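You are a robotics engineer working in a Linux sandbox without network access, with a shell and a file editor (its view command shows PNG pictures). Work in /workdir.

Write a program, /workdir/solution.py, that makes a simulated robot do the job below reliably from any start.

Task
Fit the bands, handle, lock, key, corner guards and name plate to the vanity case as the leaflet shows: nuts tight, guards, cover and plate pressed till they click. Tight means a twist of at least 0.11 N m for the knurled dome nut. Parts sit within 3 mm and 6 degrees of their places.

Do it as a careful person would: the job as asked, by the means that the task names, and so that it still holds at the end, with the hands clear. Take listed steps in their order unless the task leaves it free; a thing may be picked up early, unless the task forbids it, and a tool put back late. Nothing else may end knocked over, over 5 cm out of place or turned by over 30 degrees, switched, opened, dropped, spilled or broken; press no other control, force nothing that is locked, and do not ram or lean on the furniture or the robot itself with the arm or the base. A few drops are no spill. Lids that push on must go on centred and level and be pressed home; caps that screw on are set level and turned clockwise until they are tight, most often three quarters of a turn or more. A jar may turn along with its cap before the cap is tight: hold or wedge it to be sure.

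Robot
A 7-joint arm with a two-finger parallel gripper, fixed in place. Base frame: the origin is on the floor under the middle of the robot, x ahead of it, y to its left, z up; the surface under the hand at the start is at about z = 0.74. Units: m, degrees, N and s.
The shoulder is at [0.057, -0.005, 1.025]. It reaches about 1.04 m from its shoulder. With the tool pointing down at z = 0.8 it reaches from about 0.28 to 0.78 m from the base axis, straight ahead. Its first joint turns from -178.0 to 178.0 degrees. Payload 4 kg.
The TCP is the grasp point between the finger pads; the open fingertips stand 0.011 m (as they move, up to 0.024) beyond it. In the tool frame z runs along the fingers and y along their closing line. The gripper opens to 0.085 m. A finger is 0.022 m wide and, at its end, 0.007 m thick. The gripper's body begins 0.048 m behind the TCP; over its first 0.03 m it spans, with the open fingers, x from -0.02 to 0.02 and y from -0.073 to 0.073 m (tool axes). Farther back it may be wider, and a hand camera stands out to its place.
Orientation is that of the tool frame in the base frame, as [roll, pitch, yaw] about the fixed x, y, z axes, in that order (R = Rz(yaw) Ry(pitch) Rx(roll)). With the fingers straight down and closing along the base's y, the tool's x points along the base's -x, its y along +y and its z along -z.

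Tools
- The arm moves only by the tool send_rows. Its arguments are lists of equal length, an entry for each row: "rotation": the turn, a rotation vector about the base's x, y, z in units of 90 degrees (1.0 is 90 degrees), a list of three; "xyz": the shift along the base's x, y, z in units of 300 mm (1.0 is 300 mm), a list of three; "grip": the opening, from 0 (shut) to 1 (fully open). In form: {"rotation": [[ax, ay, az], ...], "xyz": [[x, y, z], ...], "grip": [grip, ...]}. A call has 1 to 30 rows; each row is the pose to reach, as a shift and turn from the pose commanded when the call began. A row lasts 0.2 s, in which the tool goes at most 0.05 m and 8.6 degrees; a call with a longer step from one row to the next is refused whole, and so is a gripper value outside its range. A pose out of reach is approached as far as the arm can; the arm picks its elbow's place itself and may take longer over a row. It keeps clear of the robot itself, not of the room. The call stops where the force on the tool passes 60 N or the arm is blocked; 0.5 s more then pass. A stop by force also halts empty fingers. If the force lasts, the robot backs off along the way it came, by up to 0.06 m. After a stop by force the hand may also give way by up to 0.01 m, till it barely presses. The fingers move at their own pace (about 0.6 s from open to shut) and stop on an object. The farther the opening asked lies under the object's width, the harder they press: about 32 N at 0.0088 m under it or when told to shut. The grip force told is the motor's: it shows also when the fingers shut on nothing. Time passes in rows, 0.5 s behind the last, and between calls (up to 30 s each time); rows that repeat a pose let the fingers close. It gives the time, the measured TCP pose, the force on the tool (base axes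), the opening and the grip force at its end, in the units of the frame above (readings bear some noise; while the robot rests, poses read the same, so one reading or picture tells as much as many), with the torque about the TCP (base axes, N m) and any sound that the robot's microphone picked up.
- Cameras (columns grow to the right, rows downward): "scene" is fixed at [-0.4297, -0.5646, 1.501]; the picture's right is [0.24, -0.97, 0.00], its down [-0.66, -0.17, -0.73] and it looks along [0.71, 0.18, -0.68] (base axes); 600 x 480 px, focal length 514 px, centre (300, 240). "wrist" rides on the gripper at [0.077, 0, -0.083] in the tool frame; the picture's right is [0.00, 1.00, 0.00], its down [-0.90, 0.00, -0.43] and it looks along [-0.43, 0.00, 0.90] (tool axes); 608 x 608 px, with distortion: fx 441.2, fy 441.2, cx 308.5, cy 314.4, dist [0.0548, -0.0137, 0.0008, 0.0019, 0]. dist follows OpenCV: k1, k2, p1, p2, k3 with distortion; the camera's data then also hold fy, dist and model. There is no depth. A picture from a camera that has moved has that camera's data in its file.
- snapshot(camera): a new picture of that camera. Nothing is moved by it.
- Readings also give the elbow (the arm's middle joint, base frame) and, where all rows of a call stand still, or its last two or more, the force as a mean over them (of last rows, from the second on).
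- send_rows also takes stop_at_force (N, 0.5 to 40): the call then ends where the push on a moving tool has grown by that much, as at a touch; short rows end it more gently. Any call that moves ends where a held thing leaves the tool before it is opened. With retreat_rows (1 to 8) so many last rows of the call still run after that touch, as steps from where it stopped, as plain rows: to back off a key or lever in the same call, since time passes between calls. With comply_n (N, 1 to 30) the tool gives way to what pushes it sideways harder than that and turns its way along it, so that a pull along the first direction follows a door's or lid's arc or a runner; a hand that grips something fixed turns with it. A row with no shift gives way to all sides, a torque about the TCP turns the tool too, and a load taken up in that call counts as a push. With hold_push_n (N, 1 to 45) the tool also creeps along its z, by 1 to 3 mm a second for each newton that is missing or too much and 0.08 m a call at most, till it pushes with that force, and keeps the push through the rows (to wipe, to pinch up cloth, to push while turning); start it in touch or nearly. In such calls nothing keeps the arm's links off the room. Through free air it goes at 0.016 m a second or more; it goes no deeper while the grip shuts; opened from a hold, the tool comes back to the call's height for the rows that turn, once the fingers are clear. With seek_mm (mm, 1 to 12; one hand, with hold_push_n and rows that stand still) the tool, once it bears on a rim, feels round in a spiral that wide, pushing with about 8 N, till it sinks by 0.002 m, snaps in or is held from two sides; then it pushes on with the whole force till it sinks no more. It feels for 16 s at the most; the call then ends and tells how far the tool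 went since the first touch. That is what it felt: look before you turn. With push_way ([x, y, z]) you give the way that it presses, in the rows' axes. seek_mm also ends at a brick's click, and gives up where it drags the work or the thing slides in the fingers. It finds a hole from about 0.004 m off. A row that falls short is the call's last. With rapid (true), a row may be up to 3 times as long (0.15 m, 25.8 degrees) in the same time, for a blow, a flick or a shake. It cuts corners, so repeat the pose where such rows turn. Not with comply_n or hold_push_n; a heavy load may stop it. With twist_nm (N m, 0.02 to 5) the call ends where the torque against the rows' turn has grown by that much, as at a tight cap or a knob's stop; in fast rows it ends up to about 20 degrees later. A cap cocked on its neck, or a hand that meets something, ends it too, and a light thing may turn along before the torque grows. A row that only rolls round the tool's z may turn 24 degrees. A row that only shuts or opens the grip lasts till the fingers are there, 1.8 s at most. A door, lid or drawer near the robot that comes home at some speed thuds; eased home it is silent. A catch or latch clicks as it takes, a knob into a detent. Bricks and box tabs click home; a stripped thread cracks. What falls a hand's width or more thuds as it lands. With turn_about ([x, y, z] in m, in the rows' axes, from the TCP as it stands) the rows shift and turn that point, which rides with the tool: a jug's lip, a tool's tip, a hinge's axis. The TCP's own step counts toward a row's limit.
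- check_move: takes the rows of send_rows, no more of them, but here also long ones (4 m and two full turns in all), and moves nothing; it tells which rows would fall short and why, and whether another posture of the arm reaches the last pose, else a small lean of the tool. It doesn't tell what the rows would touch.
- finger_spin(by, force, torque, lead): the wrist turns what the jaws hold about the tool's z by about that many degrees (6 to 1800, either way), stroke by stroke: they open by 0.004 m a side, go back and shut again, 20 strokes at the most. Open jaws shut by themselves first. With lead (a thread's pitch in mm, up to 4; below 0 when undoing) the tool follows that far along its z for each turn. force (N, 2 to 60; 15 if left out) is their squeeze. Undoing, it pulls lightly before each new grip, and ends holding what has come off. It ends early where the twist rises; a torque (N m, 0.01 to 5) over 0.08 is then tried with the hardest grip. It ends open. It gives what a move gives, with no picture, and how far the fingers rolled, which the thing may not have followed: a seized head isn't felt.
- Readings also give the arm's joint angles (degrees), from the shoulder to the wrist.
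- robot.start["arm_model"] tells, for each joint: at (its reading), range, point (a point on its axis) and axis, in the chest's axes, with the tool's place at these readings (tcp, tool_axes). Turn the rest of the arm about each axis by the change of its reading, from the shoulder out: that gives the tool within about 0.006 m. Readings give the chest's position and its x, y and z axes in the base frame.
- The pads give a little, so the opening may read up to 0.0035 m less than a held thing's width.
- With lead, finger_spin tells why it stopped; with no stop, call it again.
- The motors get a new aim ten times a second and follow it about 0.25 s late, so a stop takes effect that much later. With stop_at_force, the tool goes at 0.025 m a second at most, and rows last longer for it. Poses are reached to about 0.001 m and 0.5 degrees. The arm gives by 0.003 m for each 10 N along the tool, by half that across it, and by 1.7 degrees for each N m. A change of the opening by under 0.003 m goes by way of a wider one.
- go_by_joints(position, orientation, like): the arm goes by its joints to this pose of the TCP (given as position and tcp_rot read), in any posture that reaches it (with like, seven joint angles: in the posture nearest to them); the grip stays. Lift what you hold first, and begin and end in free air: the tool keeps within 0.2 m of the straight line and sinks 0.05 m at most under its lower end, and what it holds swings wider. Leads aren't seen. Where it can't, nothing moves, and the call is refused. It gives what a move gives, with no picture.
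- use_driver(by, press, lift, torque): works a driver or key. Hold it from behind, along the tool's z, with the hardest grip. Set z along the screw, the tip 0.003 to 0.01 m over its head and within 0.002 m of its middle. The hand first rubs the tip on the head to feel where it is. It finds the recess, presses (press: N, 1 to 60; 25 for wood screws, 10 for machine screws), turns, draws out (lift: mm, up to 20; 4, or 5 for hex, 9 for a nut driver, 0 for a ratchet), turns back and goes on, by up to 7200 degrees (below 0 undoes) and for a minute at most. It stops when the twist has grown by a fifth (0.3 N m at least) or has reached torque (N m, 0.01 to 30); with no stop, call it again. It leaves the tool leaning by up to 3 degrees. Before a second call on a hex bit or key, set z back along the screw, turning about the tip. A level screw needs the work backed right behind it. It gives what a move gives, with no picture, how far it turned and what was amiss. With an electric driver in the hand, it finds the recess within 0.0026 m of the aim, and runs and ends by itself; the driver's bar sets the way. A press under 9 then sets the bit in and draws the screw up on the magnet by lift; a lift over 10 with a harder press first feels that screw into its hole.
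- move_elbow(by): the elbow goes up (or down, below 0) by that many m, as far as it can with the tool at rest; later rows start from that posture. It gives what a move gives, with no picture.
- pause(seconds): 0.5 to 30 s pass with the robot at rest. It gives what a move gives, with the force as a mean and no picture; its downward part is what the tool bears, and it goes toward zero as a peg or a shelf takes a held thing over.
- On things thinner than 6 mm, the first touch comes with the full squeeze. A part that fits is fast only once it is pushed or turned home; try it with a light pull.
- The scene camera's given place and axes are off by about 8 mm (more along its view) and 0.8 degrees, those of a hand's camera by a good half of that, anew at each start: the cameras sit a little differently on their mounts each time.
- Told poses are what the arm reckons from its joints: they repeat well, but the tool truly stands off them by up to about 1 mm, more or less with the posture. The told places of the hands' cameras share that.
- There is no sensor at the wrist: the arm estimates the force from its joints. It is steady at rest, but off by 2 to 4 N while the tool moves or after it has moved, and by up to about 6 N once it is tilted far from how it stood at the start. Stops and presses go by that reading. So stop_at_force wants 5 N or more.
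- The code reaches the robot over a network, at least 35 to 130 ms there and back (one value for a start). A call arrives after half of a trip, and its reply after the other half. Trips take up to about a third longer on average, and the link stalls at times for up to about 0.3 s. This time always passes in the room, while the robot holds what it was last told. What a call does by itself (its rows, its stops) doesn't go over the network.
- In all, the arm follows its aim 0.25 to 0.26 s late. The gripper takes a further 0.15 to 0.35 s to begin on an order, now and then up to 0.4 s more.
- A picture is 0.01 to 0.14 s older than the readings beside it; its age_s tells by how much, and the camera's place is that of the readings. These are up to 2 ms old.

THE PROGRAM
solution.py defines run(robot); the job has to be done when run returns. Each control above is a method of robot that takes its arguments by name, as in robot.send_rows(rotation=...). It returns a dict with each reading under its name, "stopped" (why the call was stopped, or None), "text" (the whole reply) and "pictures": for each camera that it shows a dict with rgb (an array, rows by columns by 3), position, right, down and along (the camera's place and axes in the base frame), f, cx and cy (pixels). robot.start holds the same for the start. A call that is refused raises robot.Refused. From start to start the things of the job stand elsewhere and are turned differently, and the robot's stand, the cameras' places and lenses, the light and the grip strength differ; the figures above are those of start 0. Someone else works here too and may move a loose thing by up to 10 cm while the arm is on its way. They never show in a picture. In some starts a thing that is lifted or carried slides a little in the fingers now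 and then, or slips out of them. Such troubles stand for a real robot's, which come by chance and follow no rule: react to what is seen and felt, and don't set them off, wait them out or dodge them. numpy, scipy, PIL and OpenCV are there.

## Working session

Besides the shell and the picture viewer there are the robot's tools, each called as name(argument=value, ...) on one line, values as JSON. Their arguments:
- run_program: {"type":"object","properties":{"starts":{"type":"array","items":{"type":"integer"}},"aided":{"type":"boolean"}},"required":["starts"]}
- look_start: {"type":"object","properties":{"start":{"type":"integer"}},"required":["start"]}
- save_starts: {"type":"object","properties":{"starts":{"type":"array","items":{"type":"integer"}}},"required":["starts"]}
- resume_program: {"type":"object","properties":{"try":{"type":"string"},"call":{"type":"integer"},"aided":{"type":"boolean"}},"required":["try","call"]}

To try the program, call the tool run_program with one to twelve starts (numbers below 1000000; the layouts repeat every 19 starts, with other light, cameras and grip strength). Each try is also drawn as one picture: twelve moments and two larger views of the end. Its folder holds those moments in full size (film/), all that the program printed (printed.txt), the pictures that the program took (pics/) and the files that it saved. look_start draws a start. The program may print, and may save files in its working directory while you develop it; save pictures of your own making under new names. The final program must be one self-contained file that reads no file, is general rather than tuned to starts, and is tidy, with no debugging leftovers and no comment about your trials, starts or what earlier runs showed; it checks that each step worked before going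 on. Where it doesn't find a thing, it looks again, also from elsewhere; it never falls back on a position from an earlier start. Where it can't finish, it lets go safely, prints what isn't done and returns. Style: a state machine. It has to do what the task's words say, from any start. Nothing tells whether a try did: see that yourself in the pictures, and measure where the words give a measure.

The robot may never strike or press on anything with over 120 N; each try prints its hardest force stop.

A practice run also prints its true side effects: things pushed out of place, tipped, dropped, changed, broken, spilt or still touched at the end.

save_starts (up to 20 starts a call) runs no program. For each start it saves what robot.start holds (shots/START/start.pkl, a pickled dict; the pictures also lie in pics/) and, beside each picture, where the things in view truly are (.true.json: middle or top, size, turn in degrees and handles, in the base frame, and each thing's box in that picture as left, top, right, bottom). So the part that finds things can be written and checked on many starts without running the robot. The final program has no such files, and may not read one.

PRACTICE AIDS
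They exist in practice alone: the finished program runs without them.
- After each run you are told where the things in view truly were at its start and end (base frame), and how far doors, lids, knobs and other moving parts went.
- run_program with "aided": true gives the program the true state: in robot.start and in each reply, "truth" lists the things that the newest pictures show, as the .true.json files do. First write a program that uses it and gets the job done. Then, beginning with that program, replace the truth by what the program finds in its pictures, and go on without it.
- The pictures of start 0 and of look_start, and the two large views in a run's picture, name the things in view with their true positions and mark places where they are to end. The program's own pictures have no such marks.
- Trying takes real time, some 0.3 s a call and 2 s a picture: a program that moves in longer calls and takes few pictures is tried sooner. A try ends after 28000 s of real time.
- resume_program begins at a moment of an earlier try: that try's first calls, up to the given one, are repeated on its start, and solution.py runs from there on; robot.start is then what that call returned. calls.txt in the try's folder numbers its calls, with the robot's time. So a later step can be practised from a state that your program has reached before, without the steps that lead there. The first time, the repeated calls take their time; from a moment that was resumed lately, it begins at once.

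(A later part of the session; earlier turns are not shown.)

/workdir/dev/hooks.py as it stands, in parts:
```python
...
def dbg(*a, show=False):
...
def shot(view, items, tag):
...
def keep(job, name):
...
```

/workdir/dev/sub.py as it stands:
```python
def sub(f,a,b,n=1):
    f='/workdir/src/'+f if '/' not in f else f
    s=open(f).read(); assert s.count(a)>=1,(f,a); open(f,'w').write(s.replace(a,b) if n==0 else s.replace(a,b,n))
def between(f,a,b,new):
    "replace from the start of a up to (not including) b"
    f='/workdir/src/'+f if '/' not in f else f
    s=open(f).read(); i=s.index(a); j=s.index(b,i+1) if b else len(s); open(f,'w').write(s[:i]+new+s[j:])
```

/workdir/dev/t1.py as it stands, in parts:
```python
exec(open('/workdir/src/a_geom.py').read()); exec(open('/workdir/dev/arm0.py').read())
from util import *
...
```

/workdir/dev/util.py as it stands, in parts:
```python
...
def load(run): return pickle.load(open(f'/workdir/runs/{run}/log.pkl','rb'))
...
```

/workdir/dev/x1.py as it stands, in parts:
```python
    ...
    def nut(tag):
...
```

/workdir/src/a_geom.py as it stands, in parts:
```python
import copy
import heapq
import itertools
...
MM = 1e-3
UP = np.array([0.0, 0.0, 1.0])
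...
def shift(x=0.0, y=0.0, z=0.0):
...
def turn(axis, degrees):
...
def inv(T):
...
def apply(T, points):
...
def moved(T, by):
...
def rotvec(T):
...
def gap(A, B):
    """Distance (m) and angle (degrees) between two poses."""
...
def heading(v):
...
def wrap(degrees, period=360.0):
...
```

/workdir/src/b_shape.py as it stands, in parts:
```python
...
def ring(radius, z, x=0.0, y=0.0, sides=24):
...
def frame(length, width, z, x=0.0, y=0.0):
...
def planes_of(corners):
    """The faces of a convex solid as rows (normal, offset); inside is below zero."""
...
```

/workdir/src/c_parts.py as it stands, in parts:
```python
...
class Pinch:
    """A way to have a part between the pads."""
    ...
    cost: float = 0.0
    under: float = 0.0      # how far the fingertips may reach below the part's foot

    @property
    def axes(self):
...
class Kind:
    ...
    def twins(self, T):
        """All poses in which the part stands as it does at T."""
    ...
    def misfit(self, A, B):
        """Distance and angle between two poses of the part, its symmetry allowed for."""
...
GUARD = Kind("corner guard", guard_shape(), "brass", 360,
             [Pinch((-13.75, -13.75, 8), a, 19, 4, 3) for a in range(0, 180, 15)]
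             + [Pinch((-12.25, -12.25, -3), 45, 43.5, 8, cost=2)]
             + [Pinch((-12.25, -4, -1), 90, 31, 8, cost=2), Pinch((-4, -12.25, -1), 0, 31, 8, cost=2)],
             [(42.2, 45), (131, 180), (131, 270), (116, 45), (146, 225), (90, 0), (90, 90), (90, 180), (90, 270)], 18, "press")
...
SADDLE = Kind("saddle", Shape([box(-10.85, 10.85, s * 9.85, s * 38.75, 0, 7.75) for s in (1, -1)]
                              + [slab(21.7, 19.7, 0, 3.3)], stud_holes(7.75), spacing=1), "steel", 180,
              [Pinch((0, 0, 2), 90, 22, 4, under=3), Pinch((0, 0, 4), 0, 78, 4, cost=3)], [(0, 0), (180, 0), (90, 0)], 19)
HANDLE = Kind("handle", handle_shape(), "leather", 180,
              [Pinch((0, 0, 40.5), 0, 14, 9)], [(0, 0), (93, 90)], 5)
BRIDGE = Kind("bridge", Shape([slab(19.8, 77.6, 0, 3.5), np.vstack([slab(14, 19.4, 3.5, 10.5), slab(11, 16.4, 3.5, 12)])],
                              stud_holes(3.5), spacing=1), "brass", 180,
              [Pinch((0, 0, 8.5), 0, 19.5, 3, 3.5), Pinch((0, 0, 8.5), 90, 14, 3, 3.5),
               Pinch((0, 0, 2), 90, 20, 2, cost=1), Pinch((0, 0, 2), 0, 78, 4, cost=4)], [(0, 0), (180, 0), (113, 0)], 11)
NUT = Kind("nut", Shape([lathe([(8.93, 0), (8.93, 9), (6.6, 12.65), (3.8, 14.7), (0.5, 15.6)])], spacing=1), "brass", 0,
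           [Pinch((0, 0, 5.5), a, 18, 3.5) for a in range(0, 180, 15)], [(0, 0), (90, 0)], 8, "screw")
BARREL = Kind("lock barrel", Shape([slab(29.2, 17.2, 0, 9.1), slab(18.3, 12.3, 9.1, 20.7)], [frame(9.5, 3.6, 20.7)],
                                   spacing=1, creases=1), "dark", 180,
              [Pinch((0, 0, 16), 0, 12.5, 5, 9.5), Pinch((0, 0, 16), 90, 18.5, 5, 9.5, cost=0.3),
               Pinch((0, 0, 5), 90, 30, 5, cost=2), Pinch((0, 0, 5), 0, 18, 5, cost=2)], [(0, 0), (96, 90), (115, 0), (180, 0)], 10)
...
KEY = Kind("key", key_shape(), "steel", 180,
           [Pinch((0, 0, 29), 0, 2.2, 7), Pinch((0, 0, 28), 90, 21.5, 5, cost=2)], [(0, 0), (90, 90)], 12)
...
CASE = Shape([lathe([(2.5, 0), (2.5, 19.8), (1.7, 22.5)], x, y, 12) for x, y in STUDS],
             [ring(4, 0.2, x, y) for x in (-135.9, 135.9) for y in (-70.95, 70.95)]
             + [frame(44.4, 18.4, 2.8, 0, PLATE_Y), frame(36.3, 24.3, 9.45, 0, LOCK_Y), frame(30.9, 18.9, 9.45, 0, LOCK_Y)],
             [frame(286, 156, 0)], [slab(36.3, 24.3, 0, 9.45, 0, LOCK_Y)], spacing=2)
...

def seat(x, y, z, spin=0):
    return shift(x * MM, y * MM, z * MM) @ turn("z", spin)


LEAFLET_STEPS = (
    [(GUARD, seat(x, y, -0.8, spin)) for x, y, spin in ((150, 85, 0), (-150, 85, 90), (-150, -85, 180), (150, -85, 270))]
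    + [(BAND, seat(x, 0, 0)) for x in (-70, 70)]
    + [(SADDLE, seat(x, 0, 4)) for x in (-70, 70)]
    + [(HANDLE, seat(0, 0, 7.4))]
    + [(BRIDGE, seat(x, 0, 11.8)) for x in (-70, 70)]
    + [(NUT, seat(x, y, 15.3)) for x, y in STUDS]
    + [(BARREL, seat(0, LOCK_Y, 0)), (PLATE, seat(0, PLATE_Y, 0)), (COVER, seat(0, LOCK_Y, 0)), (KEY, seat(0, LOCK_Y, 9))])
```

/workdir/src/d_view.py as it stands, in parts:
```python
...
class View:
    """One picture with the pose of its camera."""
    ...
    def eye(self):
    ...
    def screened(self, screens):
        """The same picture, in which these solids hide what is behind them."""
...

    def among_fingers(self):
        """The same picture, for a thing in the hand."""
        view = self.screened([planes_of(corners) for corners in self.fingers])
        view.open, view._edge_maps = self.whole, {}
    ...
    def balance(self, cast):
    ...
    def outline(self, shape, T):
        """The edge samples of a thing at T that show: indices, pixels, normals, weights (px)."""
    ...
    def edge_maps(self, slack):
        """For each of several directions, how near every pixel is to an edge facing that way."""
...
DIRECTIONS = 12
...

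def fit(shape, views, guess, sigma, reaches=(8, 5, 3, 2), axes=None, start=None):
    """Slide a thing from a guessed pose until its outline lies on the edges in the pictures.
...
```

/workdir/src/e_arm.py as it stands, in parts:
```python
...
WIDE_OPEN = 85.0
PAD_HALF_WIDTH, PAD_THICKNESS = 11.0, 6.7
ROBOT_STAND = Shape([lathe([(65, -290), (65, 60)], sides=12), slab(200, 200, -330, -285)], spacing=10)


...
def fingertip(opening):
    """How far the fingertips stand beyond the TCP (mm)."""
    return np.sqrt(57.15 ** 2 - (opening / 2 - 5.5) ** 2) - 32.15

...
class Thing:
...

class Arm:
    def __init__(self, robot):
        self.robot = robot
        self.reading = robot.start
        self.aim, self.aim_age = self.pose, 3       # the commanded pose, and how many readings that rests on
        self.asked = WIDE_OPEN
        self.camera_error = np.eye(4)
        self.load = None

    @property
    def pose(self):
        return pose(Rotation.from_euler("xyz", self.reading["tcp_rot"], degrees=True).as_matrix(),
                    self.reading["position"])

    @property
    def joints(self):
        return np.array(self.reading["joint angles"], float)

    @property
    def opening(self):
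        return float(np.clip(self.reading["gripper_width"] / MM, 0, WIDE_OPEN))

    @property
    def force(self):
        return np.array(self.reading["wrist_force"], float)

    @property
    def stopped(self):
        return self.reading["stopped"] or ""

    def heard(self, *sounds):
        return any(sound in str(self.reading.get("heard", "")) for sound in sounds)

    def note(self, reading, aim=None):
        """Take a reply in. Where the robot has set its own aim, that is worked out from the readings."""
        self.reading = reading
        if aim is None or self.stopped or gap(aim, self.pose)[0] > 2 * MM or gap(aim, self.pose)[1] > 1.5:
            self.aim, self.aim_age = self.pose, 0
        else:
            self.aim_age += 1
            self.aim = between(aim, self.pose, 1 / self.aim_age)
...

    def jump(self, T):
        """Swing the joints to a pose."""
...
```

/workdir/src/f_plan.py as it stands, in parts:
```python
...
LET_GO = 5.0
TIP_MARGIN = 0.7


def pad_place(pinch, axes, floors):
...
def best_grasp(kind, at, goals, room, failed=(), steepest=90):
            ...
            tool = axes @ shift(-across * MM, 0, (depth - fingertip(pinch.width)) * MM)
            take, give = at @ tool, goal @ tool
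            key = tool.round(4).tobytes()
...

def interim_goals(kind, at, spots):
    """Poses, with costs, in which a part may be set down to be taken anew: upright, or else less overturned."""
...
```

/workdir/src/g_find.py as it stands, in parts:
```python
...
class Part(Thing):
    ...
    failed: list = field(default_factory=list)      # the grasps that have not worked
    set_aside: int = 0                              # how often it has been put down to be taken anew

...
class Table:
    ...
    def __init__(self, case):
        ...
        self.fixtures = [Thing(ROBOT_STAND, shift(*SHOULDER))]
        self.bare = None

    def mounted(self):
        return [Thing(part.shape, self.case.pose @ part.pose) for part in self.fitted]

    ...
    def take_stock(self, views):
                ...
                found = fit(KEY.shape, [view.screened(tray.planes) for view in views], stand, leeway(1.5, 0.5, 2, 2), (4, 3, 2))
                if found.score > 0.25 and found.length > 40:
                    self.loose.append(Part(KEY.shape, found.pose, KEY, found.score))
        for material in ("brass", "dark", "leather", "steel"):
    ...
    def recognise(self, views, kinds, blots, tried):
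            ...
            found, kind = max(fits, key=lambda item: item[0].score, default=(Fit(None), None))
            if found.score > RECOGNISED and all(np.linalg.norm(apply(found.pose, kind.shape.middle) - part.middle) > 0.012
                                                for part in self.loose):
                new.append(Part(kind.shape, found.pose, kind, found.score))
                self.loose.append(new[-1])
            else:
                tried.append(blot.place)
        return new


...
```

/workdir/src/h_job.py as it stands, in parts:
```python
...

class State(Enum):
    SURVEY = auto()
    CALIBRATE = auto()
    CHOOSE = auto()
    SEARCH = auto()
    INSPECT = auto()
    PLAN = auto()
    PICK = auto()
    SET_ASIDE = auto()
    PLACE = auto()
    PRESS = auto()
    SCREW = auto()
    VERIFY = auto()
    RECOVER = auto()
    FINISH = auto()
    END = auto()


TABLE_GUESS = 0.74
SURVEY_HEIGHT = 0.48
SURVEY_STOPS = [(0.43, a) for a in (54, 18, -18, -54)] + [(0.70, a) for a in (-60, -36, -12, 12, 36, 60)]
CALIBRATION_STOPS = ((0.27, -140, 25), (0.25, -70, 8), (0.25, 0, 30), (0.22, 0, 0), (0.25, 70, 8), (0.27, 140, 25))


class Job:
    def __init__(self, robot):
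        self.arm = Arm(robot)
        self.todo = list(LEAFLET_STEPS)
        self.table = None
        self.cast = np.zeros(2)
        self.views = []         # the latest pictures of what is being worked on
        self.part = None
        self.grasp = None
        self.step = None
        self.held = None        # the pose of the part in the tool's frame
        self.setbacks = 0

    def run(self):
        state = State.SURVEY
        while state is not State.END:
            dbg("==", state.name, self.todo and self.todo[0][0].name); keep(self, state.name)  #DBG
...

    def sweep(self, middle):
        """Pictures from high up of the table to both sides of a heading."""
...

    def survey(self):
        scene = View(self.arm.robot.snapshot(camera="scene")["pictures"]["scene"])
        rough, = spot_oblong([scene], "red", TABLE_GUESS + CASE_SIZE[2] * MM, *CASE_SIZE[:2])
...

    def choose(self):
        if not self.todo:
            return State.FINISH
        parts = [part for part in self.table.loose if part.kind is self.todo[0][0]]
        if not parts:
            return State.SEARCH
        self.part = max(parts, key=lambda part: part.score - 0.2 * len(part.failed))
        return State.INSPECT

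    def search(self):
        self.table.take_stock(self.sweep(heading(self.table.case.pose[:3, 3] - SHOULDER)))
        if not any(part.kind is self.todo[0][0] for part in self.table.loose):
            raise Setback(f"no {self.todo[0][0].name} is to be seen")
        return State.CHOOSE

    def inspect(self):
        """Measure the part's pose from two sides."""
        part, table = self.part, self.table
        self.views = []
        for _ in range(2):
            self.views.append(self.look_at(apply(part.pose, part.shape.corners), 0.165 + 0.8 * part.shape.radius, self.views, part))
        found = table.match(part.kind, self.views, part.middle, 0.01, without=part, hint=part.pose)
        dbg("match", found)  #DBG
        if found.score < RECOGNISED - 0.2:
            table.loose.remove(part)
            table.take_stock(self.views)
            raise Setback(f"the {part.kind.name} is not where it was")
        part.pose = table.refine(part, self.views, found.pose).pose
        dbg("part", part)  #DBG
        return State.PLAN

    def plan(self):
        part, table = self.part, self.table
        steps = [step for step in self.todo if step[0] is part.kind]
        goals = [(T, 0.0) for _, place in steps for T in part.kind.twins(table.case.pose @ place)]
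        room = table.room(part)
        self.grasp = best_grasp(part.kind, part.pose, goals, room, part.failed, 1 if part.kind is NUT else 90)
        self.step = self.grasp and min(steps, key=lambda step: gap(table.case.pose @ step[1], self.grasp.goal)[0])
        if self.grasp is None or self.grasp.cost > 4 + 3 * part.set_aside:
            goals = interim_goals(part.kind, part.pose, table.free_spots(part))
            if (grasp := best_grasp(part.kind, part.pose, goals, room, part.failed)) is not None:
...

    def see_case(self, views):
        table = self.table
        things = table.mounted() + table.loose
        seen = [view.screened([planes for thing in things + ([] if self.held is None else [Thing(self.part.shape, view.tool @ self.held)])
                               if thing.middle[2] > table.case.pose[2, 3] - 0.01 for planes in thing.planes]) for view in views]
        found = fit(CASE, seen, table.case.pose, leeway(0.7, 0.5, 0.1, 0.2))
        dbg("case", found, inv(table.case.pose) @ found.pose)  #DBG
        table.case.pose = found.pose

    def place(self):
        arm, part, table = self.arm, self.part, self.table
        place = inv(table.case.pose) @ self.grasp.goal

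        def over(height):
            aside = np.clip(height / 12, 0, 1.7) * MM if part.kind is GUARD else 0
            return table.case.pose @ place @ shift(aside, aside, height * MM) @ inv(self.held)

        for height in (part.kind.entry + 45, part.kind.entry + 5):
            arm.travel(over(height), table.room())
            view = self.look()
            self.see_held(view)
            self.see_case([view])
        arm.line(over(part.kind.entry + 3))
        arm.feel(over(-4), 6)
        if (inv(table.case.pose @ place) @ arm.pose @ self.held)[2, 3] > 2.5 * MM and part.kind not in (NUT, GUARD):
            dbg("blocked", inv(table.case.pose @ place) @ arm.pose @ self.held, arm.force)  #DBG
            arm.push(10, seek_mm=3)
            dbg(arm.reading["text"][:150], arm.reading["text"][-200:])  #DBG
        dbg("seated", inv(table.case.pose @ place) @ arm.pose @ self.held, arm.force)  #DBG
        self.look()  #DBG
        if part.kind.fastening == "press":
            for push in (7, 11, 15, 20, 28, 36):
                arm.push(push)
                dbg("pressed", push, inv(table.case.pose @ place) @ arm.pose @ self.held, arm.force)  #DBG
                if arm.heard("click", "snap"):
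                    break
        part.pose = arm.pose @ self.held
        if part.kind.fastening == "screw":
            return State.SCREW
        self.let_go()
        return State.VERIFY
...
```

```bash
cd /workdir && grep -h " case Fit" runs/009_start6/log.txt runs/008*/log.txt | sed -E 's/.*Fit\(([0-9.]+) ([0-9]+).*/\1:\2/' | tr '\n' ' '; grep -h " match Fit" runs/009_start6/log.txt runs/008*/log.txt | sed -E 's/.*Fit\(([0-9.]+) ([0-9]+).*/\1/' | tr '\n' ' '
./py - <<'E'
from sub import *
sub('e_arm.py','** 2) - 32.15','** 2) - 32.95')
between('e_arm.py','class Arm:','    def jump(self, T):','''class Arm:
    def __init__(self, robot):
        self.robot = robot
        self.reading = robot.start
        self.aim, self.aim_age = self.pose, 3       # the commanded pose, and how many readings that rests on
        self.asked = WIDE_OPEN
        self.camera_error = np.eye(4)
        self.load = None                            # the corners of what is held, in the tool's frame
        self.clicks = 0

    @property
    def pose(self):
        return pose(Rotation.from_euler("xyz", self.reading["tcp_rot"], degrees=True).as_matrix(),
                    self.reading["position"])

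    @property
    def joints(self):
        return np.array(self.reading["joint angles"], float)

    @property
    def opening(self):
        return float(np.clip(self.reading["gripper_width"] / MM, 0, WIDE_OPEN))

    @property
    def stopped(self):
        return self.reading["stopped"] or ""

    def holds(self, width):
        """Whether the fingers have stopped on something about that wide (mm)."""
        return self.opening > self.asked + 0.4 * (width - self.asked) and abs(self.opening - width) < 5

    def note(self, reading, aim=None, tied=False):
        """Take a reply in. Where the robot has set its own aim, that is worked out from the readings.

        A hand that is tied to something fixed stands off its aim, so its readings tell nothing of that.
        """
        self.reading = reading
        self.clicks += any(sound in str(reading.get("heard", "")) for sound in ("click", "snap"))
        if aim is not None and not self.stopped and tied:
            self.aim = aim
        elif aim is None or self.stopped or gap(aim, self.pose)[0] > 2 * MM or gap(aim, self.pose)[1] > 1.5:
            self.aim, self.aim_age = self.pose, 0
        else:
            self.aim_age += 1
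            self.aim = between(aim, self.pose, 1 / self.aim_age)
        if "left the tool" in self.stopped:
            raise Setback("the part has slipped out of the fingers")
        return not self.stopped

    def follow(self, path, openings=None, tied=False, **options):
        """Go through the poses; tell if nothing has stopped that."""
        openings = openings or [self.asked] * len(path)
        for first in range(0, len(path), 30):
            rows, grips = path[first:first + 30], openings[first:first + 30]
            reading = self.robot.send_rows(
                rotation=[(rotvec(T @ inv(self.aim)) / (np.pi / 2)).tolist() for T in rows],
                xyz=[((T[:3, 3] - self.aim[:3, 3]) / 0.3).tolist() for T in rows],
                grip=[grip / WIDE_OPEN for grip in grips], **options)
            self.asked = grips[-1]
            if not self.note(reading, None if "hold_push_n" in options else rows[-1], tied):
                return False
        return True

    def line(self, T, step=0.03):
        if not self.follow(straight(self.aim, T, step, 7.0)[1:]):
            raise Setback(self.stopped)

    def feel(self, T, force, step=0.002):
        """Creep toward a pose; tell if the hand has touched something on the way."""
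        return not self.follow(straight(self.aim, T, step)[1:], stop_at_force=force)

    def push(self, force, roll=0, **options):
        """Press downward, rolling by so many degrees meanwhile; give the pose that the tool got to."""
        angles = [0] * 4 + list(np.linspace(0, roll, int(np.ceil(roll / 8)) + 1)[1:])
        self.follow([self.aim @ turn("z", a) for a in angles], hold_push_n=force, push_way=[0, 0, -1], **options)
        reached = self.pose
        if not self.stopped:
            self.aim = moved(reached, -GIVE * max(self.reading["wrist_force"][2], 0) * UP)
            self.follow([reached], tied=True)
        return reached

    def grip(self, *openings):
        self.follow([self.aim] * len(openings), [float(np.clip(w, 0, WIDE_OPEN)) for w in openings], tied=True)

    def ratchet(self, strokes, degrees, opening):
        """Shut the fingers, roll clockwise, open them and roll back, so many times."""
        angles = np.linspace(0, degrees, 4)
        path = [self.aim @ turn("z", a) for a in (*angles, *angles[::-1])]
        if not self.follow(path * strokes, ([0.0] * 4 + [opening] * 4) * strokes, tied=True):
            raise Setback(self.stopped)

''')
sub('e_arm.py','PAD_HALF_WIDTH, PAD_THICKNESS = 11.0, 6.7\n','PAD_HALF_WIDTH, PAD_THICKNESS = 11.0, 6.7\nGIVE = 0.3 * MM     # how far the arm yields to each newton along the tool\n')
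sub('c_parts.py','''    under: float = 0.0      # how far the fingertips may reach below the part's foot
''','''    under: float = 0.0      # how far the fingertips may reach below the part's foot
    flat: bool = True       # whether the pads lie on flat faces, which square the part up
''')
sub('c_parts.py','a, 19, 4, 3) for a','a, 19, 4, 3, flat=False) for a')
sub('c_parts.py','45, 43.5, 8, cost=2)','45, 43.5, 8, cost=2, flat=False)')
sub('c_parts.py','0, 14, 9)]','0, 14, 9, flat=False)]')
sub('c_parts.py','0, 19.5, 3, 3.5), Pinch((0, 0, 8.5), 90, 14, 3, 3.5)','0, 19.5, 3.5, 4), Pinch((0, 0, 8.5), 90, 14, 3.5, 4)')
sub('c_parts.py','seat(x, y, -0.8, spin)','seat(x, y, -1, spin)')
sub('c_parts.py','seat(x, 0, 11.8)','seat(x, 0, 12)')
sub('c_parts.py','seat(x, y, 15.3)','seat(x, y, 16)')
sub('c_parts.py','''

def seat(x''','''HOLDERS = {HANDLE: SADDLE, KEY: BARREL}     # parts that go into other parts, which have some play


def seat(x''')
sub('f_plan.py','take, give = at @ tool, goal @ tool','take, give = at @ tool, moved(goal @ tool, pinch.under * MM * UP)')
sub('f_plan.py','def interim_goals(','''def best_goal(held, opening, goals, room, hover):
    """The best of the goals for a part that is in the hand already, if it may be let go so high (mm) over it."""
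    options = []
    for goal, cost in goals:
        give = moved(goal @ inv(held), hover * MM * UP)
        if (q := joints_for(give)) is not None and joints_for(moved(give, 0.06 * UP)) is not None:
            options.append((cost + strain(give, q), goal, give))
    for _, goal, give in sorted(options, key=lambda option: option[0]):
        if all(room.clearance(give @ shift(z=-back), opening) > 0 for back in (0, 0.015, 0.03)):
            return goal
    return None


def stroke_start(place, room):
    """The tool's pose at which the strokes on a seated nut begin: the fingers shut across the bridge."""
    options = []
    for facing in (90, -90):
        start = place @ seat(0, 0, fingertip(NUT_WIDTH) + 2.5, facing + STROKE / 2) @ turn("x", 180)
        poses = [start @ turn("z", a) for a in (0, STROKE / 2, STROKE)]
        if all(joints_for(T) is not None for T in (*poses, moved(start, 0.07 * UP))):
            free = min(room.clearance(moved(T, 0.04 * UP), NUT_WIDTH) for T in poses)
            options.append((max(strain(T, joints_for(T)) for T in poses) + 10 / max(free, 0.1), facing, start))
    if not options:
        raise Setback("the stud is out of reach")
    return min(options)[2]


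def interim_goals(''')
sub('f_plan.py','TIP_MARGIN = 0.7\n','TIP_MARGIN = 0.7\nSTROKE = 60.0       # how far the fingers can roll on a nut beside the bridge\'s block\n')
sub('c_parts.py','NUT = Kind("nut"','NUT_WIDTH, NUT_HEIGHT, NUT_TRAVEL, THREAD_PITCH = 18.0, 15.6, 4.7, 0.8\nNUT = Kind("nut"')
sub('c_parts.py','a, 18, 3.5) for','a, NUT_WIDTH, 3.5) for')
sub('g_find.py','''        self.bare = None

''','''        self.bare = None
        self.mirages = []       # parts that a closer look has not borne out

''')
sub('g_find.py','''                if found.score > 0.25 and found.length > 40:
                    self.loose.append(Part(KEY.shape, found.pose, KEY, found.score))''','''                if found.score > 0.25 and found.length > 40:
                    self.admit(Part(KEY.shape, found.pose, KEY, found.score))''')
sub('g_find.py','''            if found.score > RECOGNISED and all(np.linalg.norm(apply(found.pose, kind.shape.middle) - part.middle) > 0.012
                                                for part in self.loose):
                new.append(Part(kind.shape, found.pose, kind, found.score))
                self.loose.append(new[-1])
            else:
                tried.append(blot.place)
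        return new
''','''            if found.score > RECOGNISED and self.admit(Part(kind.shape, found.pose, kind, found.score)):
                new.append(self.loose[-1])
            else:
                tried.append(blot.place)
        return new

    def admit(self, part):
        """Add a part, unless another is there already or closer looks have spoken against it."""
        def near(other):
            return np.linalg.norm(other.middle - part.middle) < 0.012

        doubts = sum(near(other) and other.kind is part.kind for other in self.mirages)
        if any(map(near, self.loose)) or doubts and part.score < RECOGNISED + 0.12 * doubts:
            return False
        self.loose.append(part)
        return True
''')
sub('g_find.py','''    set_aside: int = 0 ''','''    place: np.ndarray = None                        # its seat in the case's frame
    set_aside: int = 0 ''')

between('h_job.py','class State(Enum):','    def sweep(self','''class State(Enum):
    SURVEY = auto()         # find the case and the leaflet from high up
    CALIBRATE = auto()      # work out how the hand's camera sits, and find the parts
    CHOOSE = auto()         # choose the part for the leaflet's next step
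    SEARCH = auto()         # look for a part whose place is not known
    INSPECT = auto()        # measure how the part lies
    PLAN = auto()           # choose a grasp and a seat
    PICK = auto()
    SET_ASIDE = auto()      # put the part down where it can be taken in a better way
    ALIGN = auto()          # bring the part over its seat by sight
    INSERT = auto()         # lower it by touch
    PRESS = auto()
    SCREW = auto()
    VERIFY = auto()
    REVIEW = auto()         # look the finished case over
    RECOVER = auto()
    FINISH = auto()
    END = auto()


TABLE_GUESS = 0.74
SURVEY_HEIGHT = 0.48
SURVEY_STOPS = [(0.43, a) for a in (54, 18, -18, -54)] + [(0.70, a) for a in (-60, -36, -12, 12, 36, 60)]
CALIBRATION_STOPS = ((0.27, -140, 25), (0.25, -70, 8), (0.25, 0, 30), (0.22, 0, 0), (0.25, 70, 8), (0.27, 140, 25))
PATIENCE = 10               # setbacks in one step after which the job is given up
TOLERANCE = 3 * MM, 6.0


class Job:
    """A state machine: each state is a method that gives the next state or raises Setback."""

    def __init__(self, robot):
        self.arm = Arm(robot)
        self.todo = list(LEAFLET_STEPS)
        self.table = None
        self.cast = np.zeros(2)
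        self.views = []         # the latest pictures of what is being worked on
        self.part = None
        self.grasp = None
        self.step = None        # the leaflet's step that the part is on its way to, if it is not to be set aside
        self.held = None        # the pose of the part in the tool's frame
        self.last_seen = None   # where a part was before it went missing
        self.setbacks = 0
        self.attempts = 0       # at fitting the part as it is held now

    def run(self):
        state = State.SURVEY
        state = getattr(self, "first", state)  #DBG
        while state is not State.END:
            dbg("==", state.name, self.todo and self.todo[0][0].name); keep(self, state.name)  #DBG
            try:
                state = getattr(self, state.name.lower())()
            except (Setback, self.arm.robot.Refused) as setback:
                dbg("SETBACK", state.name, self.todo and self.todo[0][0].name, setback)  #DBG
                self.setbacks += 1
                if state is State.FINISH:
                    state = State.END
                elif self.setbacks < PATIENCE:
                    state = State.RECOVER
                else:
                    print(f"Giving up: {setback}.")
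                    state = State.FINISH
        if self.todo:
            print("Not done:", ", ".join(kind.name for kind, _ in self.todo))

    # ------------------------------------------------------------ looking

    def look(self):
        view = self.arm.look()
        view.balance(self.cast)
        return view

    def look_at(self, points, distance, count=2, without=None):
        """Pictures of the points from so many sides."""
        arm, views = self.arm, []
        for _ in range(count):
            T = viewpoint(points, distance, self.table.room(without), arm.joints, [view.eye for view in views])
            arm.travel(T, self.table.room())
            if self.held is None and arm.asked < WIDE_OPEN:
                arm.grip(WIDE_OPEN)
            views.append(self.look())
        return views

''')
between('h_job.py','    def survey(self):','    def survey(self):'[:0]+'        scene = View(','''    def see_case(self, views):
        """Follow the case, which may have slid a little; tell if it shows about where it was."""
        table = self.table
        things = [thing for thing in table.mounted() + table.loose if thing.middle[2] > table.case.pose[2, 3] - 0.01]
        if self.held is not None:
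            things.append(Thing(self.part.shape, views[-1].tool @ self.held))
        views = [view.screened([planes for thing in things for planes in thing.planes]) for view in views]
        sigma = leeway(0.7, 0.5, 0.1, 0.2)
        found = fit(CASE, views, table.case.pose, sigma)
        if found.score < 0.7:
            guesses = [table.case.pose @ turn("z", a) for a in (0, -1, 1, -2, 2, -4, 4)]
            found = max(found, home_in(CASE, views, guesses, 0.02, leeway(3, 0.5, 0.1, 1)), key=lambda f: f.score)
        dbg("case", found, inv(table.case.pose) @ found.pose)  #DBG
        if found.score > 0.45:
            table.case.pose = found.pose
        return found.score > 0.45

    def find_case_anew(self):
        table = self.table
        view, = self.look_at(apply(table.case.pose, CASE.corners), 0.42, 1)
        found = find_case([view], table.level)
        dbg("case anew", found)  #DBG
        if found.score < 0.25:
            raise Setback("the case is not to be seen")
        spin = heading(found.pose[:3, 0]) - heading(table.case.pose[:3, 0])
        table.case.pose = pose((turn("z", spin) @ table.case.pose)[:3, :3], (*found.pose[:2, 3], table.case.pose[2, 3]))

    def see_held(self, view):
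        """Measure how the part sits in the fingers, where it may have slid or swung."""
        part, pinch = self.part, self.grasp.pinch
        if not self.arm.holds(pinch.width):
            raise Setback(f"the {part.kind.name} is not in the fingers")
        guess = view.tool @ self.held
        middle = apply(guess, part.shape.middle)
        view = view.among_fingers(screens([self.table.case, *self.table.mounted()], view.eye, middle, part.shape.radius))
        axes = view.tool @ shift(*(self.held @ pinch.axes)[:3, 3])
        play = 0.3 if pinch.flat else 2
        steady = np.r_[2 * MM, 0.5 * MM, 0.4 * MM, np.radians([play, 3 if part.kind.symmetry else 0.3, play])]
        loose = np.r_[3 * MM, 0.5 * MM, 1.5 * MM, np.radians([play, 6, play])]
        found = fit(part.shape, [view], guess, steady, axes=axes)
        slides = [axes @ shift(x * MM, 0, z * MM) @ turn("y", a) @ inv(axes) @ guess
                  for x, z, a in itertools.product(range(-9, 10, 3), (-3, 0, 3), (-24, -14, -6, 0, 6, 14, 24))]
        slides.sort(key=lambda T: -nearness(part.shape, view, T))
        slid = max((fit(part.shape, [view], T, loose, axes=axes) for T in slides[:6]), key=lambda f: f.score)
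        dbg("held", found, inv(axes) @ found.pose @ inv(guess) @ axes, "alt", slid.score, inv(axes) @ slid.pose @ inv(guess) @ axes)  #DBG
        if slid.score > found.score + 0.06:
            found = slid
            dbg("SLID", part.kind.name)  #DBG
        shot(view, [(part.shape, found.pose)], "held")  #DBG
        if found.score < 0.3:
            raise Setback(f"the {part.kind.name} does not sit in the fingers as it should")
        self.hold(inv(view.tool) @ found.pose)

    def see_holders(self, view):
        """How far the parts that this one goes into sit off their seats, as a shift in the case's frame."""
        table, offsets = self.table, []
        for holder, thing in zip(table.fitted, mounted := table.mounted()):
            if holder.kind is HOLDERS.get(self.part.kind):
                others = [table.case, Thing(self.part.shape, view.tool @ self.held), *(t for t in mounted if t is not thing)]
                seen = view.screened(screens(others, view.eye, thing.middle, thing.shape.radius))
                found = fit(thing.shape, [seen], table.case.pose @ holder.place, leeway(0.5, 0.03, 0.05, 1), (4, 3, 2))
                dbg("holder", found, inv(table.case.pose @ holder.place) @ found.pose)  #DBG
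                shot(seen, [(thing.shape, found.pose)], "holder")  #DBG
                offsets.append((inv(table.case.pose) @ found.pose - holder.place)[:2, 3] * (found.score > 0.5))
        return shift(*np.clip(np.mean(offsets, axis=0), -MM, MM)) if offsets else np.eye(4)

    def see_fitted(self, part, views):
        """The fit of a part near its seat."""
        table = self.table
        place = table.case.pose @ part.place
        others = [table.case, *table.loose, *(t for t, p in zip(table.mounted(), table.fitted) if p is not part)]
        middle = apply(place, part.shape.middle)
        views = [view.screened(screens(others, view.eye, middle, part.shape.radius)) for view in views]
        fits = [fit(part.shape, views, place @ shift(x * MM), leeway(2, 0.4, 0.4, 2)) for x in (0, -3, 3)]
        found = max(fits, key=lambda f: f.score + 0.03 * (f is fits[0]))
        dbg("fitted", part.kind.name, found, inv(place) @ found.pose)  #DBG
        shot(views[0], [(part.shape, found.pose), (CASE, table.case.pose)], "verify")  #DBG
        return found

    # ------------------------------------------------------------ states that find things

    def survey(self):
''')
between('h_job.py','    def choose(self):',None,'''    def choose(self):
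        if not self.todo:
            return State.REVIEW
        parts = [part for part in self.table.loose if part.kind is self.todo[0][0]]
        if not parts or self.last_seen is not None:
            return State.SEARCH
        on_case = self.table.case.pose[2, 3] - 0.02
        self.part = max(parts, key=lambda part: part.score - 0.2 * len(part.failed) + (part.middle[2] > on_case))
        return State.INSPECT

    def search(self):
        table, kind = self.table, self.todo[0][0]
        missing = table.missing(kind)
        for views in self.search_pictures(kind):
            table.take_stock(views)
            dbg("stock", *table.loose)  #DBG
            if table.missing(kind) < max(missing, 1):
                return State.CHOOSE
        raise Setback(f"a {kind.name} is not to be seen")

    def search_pictures(self, kind):
        """Pictures to look for a part in: round its last place, of the whole table, and of all that is like it."""
        table, views = self.table, []
        place, self.last_seen = self.last_seen, None
        if place is not None:
            around = np.r_[place[:2], table.ground(place) + 0.01] + ring(0.07, 0, sides=8)
            views += self.look_at(around, 0.32, 3)
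            yield views
        views += self.sweep(heading(table.case.pose[:3, 3] - SHOULDER) + wrap(11 * self.setbacks + 11, 36))
        yield views
        doubtful = [part for part in table.loose if part.kind.material == kind.material and part.score < 0.7]
        table.loose = [part for part in table.loose if part not in doubtful]
        blots = sorted(table.blots(views, kind.material), key=lambda blot: abs(np.log(blot.size / kind.shape.radius / 2)))
        visited = []
        for blot in blots:
            if len(visited) < 8 and all(np.linalg.norm(blot.place - other) > 0.06 for other in visited):
                visited.append(blot.place)
                with contextlib.suppress(Setback):
                    yield self.look_at(blot.place + ring(kind.shape.radius, 0, sides=8), 0.2 + 0.8 * kind.shape.radius)

    def inspect(self):
        part, table = self.part, self.table
        self.views = self.look_at(apply(part.pose, part.shape.corners), 0.165 + 0.8 * part.shape.radius, 2, part)
        found = table.match(part.kind, self.views, part.middle, 0.01, without=part, hint=part.pose)
        dbg("match", part.kind.name, found)  #DBG
        if found.score < RECOGNISED - 0.05:
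            table.loose.remove(part)
            table.mirages.append(part)
            self.last_seen = part.middle
            raise Setback(f"the {part.kind.name} is not where it was")
        part.pose, part.score = table.refine(part, self.views, found.pose).pose, found.score
        return State.PLAN

    def plan(self):
        part, table = self.part, self.table
        case, room = table.case.pose, table.room(part)
        steps = [step for step in self.todo if step[0] is part.kind]
        goals = [(T, 0.0) for _, place in steps for T in part.kind.twins(case @ place)]
        grasp = direct = best_grasp(part.kind, part.pose, goals, room, part.failed, 1 if part.kind is NUT else 90)
        if (direct is None or direct.cost > 4 + 3 * part.set_aside) and part.set_aside < 6:
            goals = interim_goals(part.kind, part.pose, table.free_spots(part))
            grasp = best_grasp(part.kind, part.pose, goals, room, part.failed) or direct
        if grasp is None:
            part.score -= 0.3
            raise Setback(f"there is no way to take the {part.kind.name}")
        self.grasp, self.step = grasp, None
        if grasp is direct:
            self.step = min(steps, key=lambda step: gap(case @ step[1], grasp.goal)[0])
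            part.place = inv(case) @ grasp.goal
            if part.kind is NUT:
                start = inv(case) @ stroke_start(case @ self.step[1], room) @ inv(grasp.tool)
                part.place = pose(start[:3, :3], part.place[:3, 3])
        dbg("grasp", part.kind.name, grasp.pinch.width, grasp.tool, grasp.opening, grasp.cost, self.step and self.step[1], grasp.goal)  #DBG
        return State.PICK

    # ------------------------------------------------------------ states that handle a part

    def hold(self, held):
        self.held = held
        self.arm.load = None if held is None else apply(held, self.part.shape.corners)

    def let_go(self):
        arm = self.arm
        self.part.pose = arm.pose @ self.held
        arm.grip(self.grasp.pinch.width + LET_GO)
        self.hold(None)
        self.table.loose.append(self.part)
        arm.line(arm.aim @ shift(z=-0.035), step=0.012)

    def pick(self):
        arm, part, grasp, table = self.arm, self.part, self.grasp, self.table
        width = grasp.pinch.width
        part.failed.append(grasp.tool)
        arm.grip(grasp.opening)
        arm.travel(part.pose @ grasp.tool @ shift(z=-0.035), table.room())
        view = self.look()
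        found = table.refine(part, [view, *self.views], part.pose)
        share, length = agreement(part.shape, table.unblocked([view], part.middle, part.shape.radius, part), found.pose, 2)
        dbg("before grasp", found, (share, length))  #DBG
        if length > 40 and share < 0.4:
            raise Setback(f"the {part.kind.name} has been moved")
        part.pose = found.pose
        take = part.pose @ grasp.tool
        arm.line(take @ shift(z=-0.018))
        if arm.feel(take, 8, 0.004) and gap(arm.pose, take)[0] > 2 * MM:
            raise Setback("the fingers have met something")
        if grasp.pinch.under and table.room(part).clearance(take, width) < 1.6:
            arm.grip(width + 2.5)
            arm.feel(moved(arm.aim, -3 * MM * UP), 5)
        dbg("at grasp", inv(take) @ arm.pose)  #DBG
        arm.grip(width - 10)
        if not arm.holds(width):
            raise Setback(f"the fingers have missed the {part.kind.name}")
        table.loose.remove(part)
        self.hold(shift(z=(inv(arm.pose) @ take)[2, 3]) @ inv(grasp.tool))
        self.attempts = 0
        if arm.feel(moved(arm.aim, 0.03 * UP), 8, 0.005):
            if self.step is None or gap(part.pose, table.case.pose @ part.place)[0] > 6 * MM:
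                self.let_go()
                raise Setback(f"the {part.kind.name} is stuck")
            arm.line(take)
            if part.kind is NUT:
                return State.SCREW
            self.let_go()
            return State.VERIFY
        if not arm.holds(width):
            raise Setback(f"the {part.kind.name} is not in the fingers")
        part.failed.pop()
        return State.ALIGN if self.step else State.SET_ASIDE

    def set_aside(self):
        arm, goal = self.arm, self.grasp.goal
        arm.travel(moved(goal @ inv(self.held), 0.035 * UP), self.table.room())
        if not self.attempts:
            self.see_held(self.look())
        arm.line(moved(goal @ inv(self.held), (0.03 if self.attempts else 0.012) * UP))
        if not arm.feel(moved(goal @ inv(self.held), -0.01 * UP), 5):
            raise Setback("there is nothing to set the part down on")
        self.part.set_aside += 1
        self.let_go()
        return State.INSPECT

    def over_seat(self, height):
        """The tool's pose with the part so high (mm) over its seat; a guard comes in from outside its corner."""
        aside = np.clip(height / 12, 0, 1.7) * MM if self.part.kind is GUARD else 0
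        return self.grasp.goal @ shift(aside, aside, height * MM) @ inv(self.held)

    def height(self):
        """How high (mm) the held part is over its seat."""
        return (inv(self.grasp.goal) @ self.arm.pose @ self.held)[2, 3] / MM

    def align(self):
        arm, part, grasp, table = self.arm, self.part, self.grasp, self.table
        grasp.goal = table.case.pose @ part.place
        for height in part.kind.entry + np.array([45, 6, 6, 6]):
            arm.travel(self.over_seat(height), table.room())
            view = self.look()
            self.see_held(view)
            if not self.see_case([view]):
                self.find_case_anew()
                raise Setback("the case has been moved")
            grasp.goal = table.case.pose @ self.see_holders(view) @ part.place
            if best_goal(self.held, grasp.pinch.width, [(grasp.goal, 0)], table.room(), grasp.pinch.under + 1.5) is None:
                self.attempts += 1
                raise Setback(f"the {part.kind.name} cannot be fitted as it is held")
            distance, angle = gap(self.over_seat(height), arm.aim)
            if height < part.kind.entry + 10 and distance < 2.5 * MM and angle < 3:
                return State.INSERT
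        raise Setback(f"the {part.kind.name} does not keep still")

    def insert(self):
        arm, kind = self.arm, self.part.kind
        seated = NUT_TRAVEL + 2.7 if kind is NUT else self.grasp.pinch.under + 1.5 + 1.5 * (kind.fastening == "press")
        arm.clicks = 0
        arm.line(self.over_seat(kind.entry + 3))
        arm.feel(self.over_seat(-4), 6)
        dbg("lowered", kind.name, inv(self.grasp.goal) @ arm.pose @ self.held, arm.clicks, arm.stopped[:20])  #DBG
        if not arm.clicks and self.height() > seated:
            arm.push(8, seek_mm=2)
            dbg("SOUGHT", kind.name, inv(self.grasp.goal) @ arm.pose @ self.held, arm.clicks, arm.stopped)  #DBG
        if not arm.clicks:
            self.see_held(self.look())
            dbg("seated", inv(self.grasp.goal) @ arm.pose @ self.held)  #DBG
            if self.height() > seated + 1 or kind.misfit(arm.pose @ self.held, self.grasp.goal)[1] > TOLERANCE[1]:
                raise Setback(f"the {kind.name} does not go in")
        if kind.fastening:
            return State.SCREW if kind.fastening == "screw" else State.PRESS
        self.let_go()
        return State.VERIFY

    def press(self):
        """Press the part till it clicks: first as it is held, then with the fingertips on top of it."""
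        arm = self.arm
        for force in (10, 18):
            if not arm.clicks:
                arm.push(force)
                dbg("PUSHED", force, self.height(), arm.clicks)  #DBG
        holding = arm.pose
        self.let_go()
        if not arm.clicks:
            above = arm.aim
            arm.grip(self.grasp.pinch.width - 14)
            arm.feel(holding, 6, 0.004)
            for force in (15, 25, 35):
                if not arm.clicks:
                    arm.push(force)
                    dbg("PRESSED", force, inv(holding) @ arm.pose, arm.clicks)  #DBG
            arm.line(above, step=0.012)
        if not arm.clicks:
            raise Setback(f"the {self.part.kind.name} has not clicked")
        return State.VERIFY

    def screw(self):
        """Run the nut down and tighten it, and feel from its height whether it has come home.

        The fingers alone slip on the nut before it is safely tight, so for the last strokes their tips
        press the bridge down; the stack then springs back against the nut.
        """
        arm, part = self.arm, self.part
        opening = NUT_WIDTH + LET_GO
        place = self.table.case.pose @ part.place
        start = pose((place @ self.grasp.tool)[:3, :3], apply(place, (fingertip(NUT_WIDTH) + 2.5) * MM * UP))
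        arm.push(4, STROKE)
        arm.grip(opening)
        self.hold(None)
        part.pose = place
        self.table.loose.append(part)
        rest = NUT_TRAVEL
        while True:
            for height in np.arange(rest, -THREAD_PITCH / 2, -THREAD_PITCH * 3 * STROKE / 360):
                arm.line(moved(start, max(height, 0) * MM * UP))
                arm.ratchet(3, STROKE, opening)
            for _ in range(2):
                arm.line(moved(start, -2 * MM * UP))
                arm.grip(0)
                bridge = arm.push(8, STROKE - 4)[2, 3]
                arm.grip(opening)
                arm.line(moved(start, 0.5 * MM * UP) @ turn("z", STROKE - 4))
            arm.line(start)
            arm.ratchet(2, STROKE, opening)
            arm.line(moved(start, 0.02 * UP))
            arm.grip(0)
            arm.feel(moved(start, 0.008 * UP), 5)
            before, rest = rest, (arm.push(5)[2, 3] - bridge) / MM - NUT_HEIGHT
            dbg("nut rest", rest, (bridge - start[2, 3]) / MM)  #DBG
            arm.line(moved(start, 0.035 * UP), step=0.012)
            arm.grip(opening)
            if -1 < rest < 0.1 or abs(rest) < 1 and before - rest < 0.25:
                return State.VERIFY
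            if rest < -1 or before - rest < 0.25:
                part.pose = moved(place, rest * MM * UP)
                raise Setback("the nut has not taken the thread")

    def verify(self):
        part, table = self.part, self.table
        table.loose.remove(part)
        try:
            for count in (0, 2):
                corners = apply(part.pose, part.shape.corners)
                views = self.look_at(corners, 0.18 + 0.6 * part.shape.radius, count) or [self.look()]
                self.see_case(views)
                found = self.see_fitted(part, views)
                distance, angle = part.kind.misfit(found.pose, table.case.pose @ part.place)
                if found.score > 0.5 and distance < TOLERANCE[0] - 0.5 * MM and angle < TOLERANCE[1] - 1:
                    break
            else:
                raise Setback(f"the {part.kind.name} does not sit in its place")
        except Setback:
            table.loose.append(part)
            raise
        part.pose = inv(table.case.pose) @ found.pose
        table.fitted.append(part)
        self.todo = [step for step in self.todo if step is not self.step]
        self.setbacks = 0
        return State.CHOOSE

    def review(self):
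        table = self.table
        views = self.look_at(apply(table.case.pose, CASE.corners), 0.27, 3)
        self.see_case(views)
        for part in table.fitted:
            self.see_fitted(part, views)
        return State.FINISH

    # ------------------------------------------------------------ states for when something has gone wrong

    def recover(self):
        """Back away, and go on with the part that is still in the hand or else with empty fingers."""
        arm, table = self.arm, self.table
        if table is None or table.bare is None:
            return State.SURVEY
        if self.held is not None and arm.opening < arm.asked + 0.9:
            self.last_seen = apply(arm.pose @ self.held, self.part.shape.middle)
            self.hold(None)
        if self.held is None:
            if table.room().clearance(arm.pose, arm.opening) < 15:
                arm.grip(max(arm.opening + 4, self.grasp.opening if self.grasp else 0))
                arm.line(arm.aim @ shift(z=-0.04), step=0.012)
            return State.CHOOSE
        if table.room().clearance(arm.pose, arm.opening, arm.load) < 15:
            arm.feel(moved(arm.aim, 0.04 * UP), 10, 0.005)
        self.attempts += 1
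        if self.step and self.attempts < 3:
            return State.ALIGN
        goals = interim_goals(self.part.kind, arm.pose @ self.held, table.free_spots(self.part))
        goals = [(T, cost + 3 * (gap(T, self.grasp.goal)[0] < 0.04)) for T, cost in goals]
        self.grasp.goal, self.step = best_goal(self.held, arm.opening + LET_GO, goals, table.room(), 8), None
        return State.FINISH if self.grasp.goal is None else State.SET_ASIDE

    def finish(self):
        """Put down what is still in the hand, and take the hand clear of everything."""
        arm = self.arm
        if self.held is not None:
            arm.feel(moved(arm.aim, (self.table.level - arm.aim[2, 3]) * UP), 5, 0.005)
            self.let_go()
        arm.line(moved(arm.aim, np.clip(TABLE_GUESS + 0.25 - arm.aim[2, 3], 0, 0.15) * UP))
        return State.END


def run(robot):
    Job(robot).run()
''')
sub('a_geom.py','import copy\n','import contextlib\nimport copy\n')
sub('d_view.py','''    def among_fingers(self):
        """The same picture, for a thing in the hand."""
        view = self.screened([planes_of(corners) for corners in self.fingers])''','''    def among_fingers(self, screens):
        """The same picture, for a thing in the hand."""
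        view = self.screened(screens + [planes_of(corners) for corners in self.fingers])''')
sub('d_view.py','def fit(shape, views, guess','''def nearness(shape, view, T):
    """A rough measure of how near the outline of a thing at T is to edges that run its way."""
    _, pixels, normals, weight = view.outline(shape, T)
    u, v = np.round(pixels).astype(int).T
    ways = np.round(np.arctan2(normals[:, 1], normals[:, 0]) / np.pi * DIRECTIONS).astype(int) % DIRECTIONS
    return weight @ view.edge_maps(7)[ways, v, u] / (weight.sum() + 30)


def fit(shape, views, guess''')
E
grep -n "arm.force\|\.heard(" src/*.py dev/hooks.py; python3 - <<'E'
import pickle
print({s:tuple(pickle.load(open(f'/workdir/shots/{s}/start.pkl','rb'))['position'][:2]) for s in range(19)})
E
```

```text
0.69:3347 0.95:1537 0.93:1308 0.87:4064 0.95:1306 0.92:1216 0.86:4180 0.94:1628 0.92:1343 0.93:3789 0.95:1589 0.94:1757 0.77:4249 0.92:1426 0.93:1687 0.84:3479 0.88:1985 0.86:2091 0.83:3576 0.94:1129 0.96:1103 0.89:4005 0.93:1737 0.83:1478 0.85:3556 0.92:1100 0.93:1198 0.92:3104 0.94:1447 0.88:935 0.91:3654 0.64:4039 0.88:549 0.97:81 0.86:2615 0.96:1575 0.96:1317 0.80:1954 0.95:949 0.94:947 0.80:1931 0.97:382 0.97:389 0.82:2234 0.92:1505 0.90:1482 0.87:3865 0.71:3365 0.95:1505 0.95:1018 0.74:1921 0.93:952 0.91:895 0.80:2232 0.86:602 0.97:242 0.79:2664 0.95:832 0.91:897 0.66:1572 0.77 0.74 0.87 0.85 0.78 0.86 0.84 0.77 0.80 0.77 0.80 0.88 0.83 0.85 0.81 0.86 0.86 0.85 0.85 0.88 0.83 0.84 0.67 0.68 0.86 0.83 0.84 0.88 0.87 0.87 0.80 {0: (0.4199, -0.3459), 1: (0.5001, -0.2125), 2: (0.3088, -0.3408), 3: (0.4054, 0.2159), 4: (0.3625, -0.3461), 5: (0.5378, -0.0783), 6: (0.4848, -0.1231), 7: (0.4095, -0.2095), 8: (0.433, -0.1518), 9: (0.4591, -0.0318), 10: (0.1234, -0.4097), 11: (0.4053, -0.1793), 12: (0.4516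, -0.0872), 13: (0.4295, -0.162), 14: (0.443, -0.1396), 15: (0.0427, -0.3736), 16: (0.4598, -0.0242), 17: (0.4623, -0.2415), 18: (0.2777, -0.3669)}
```

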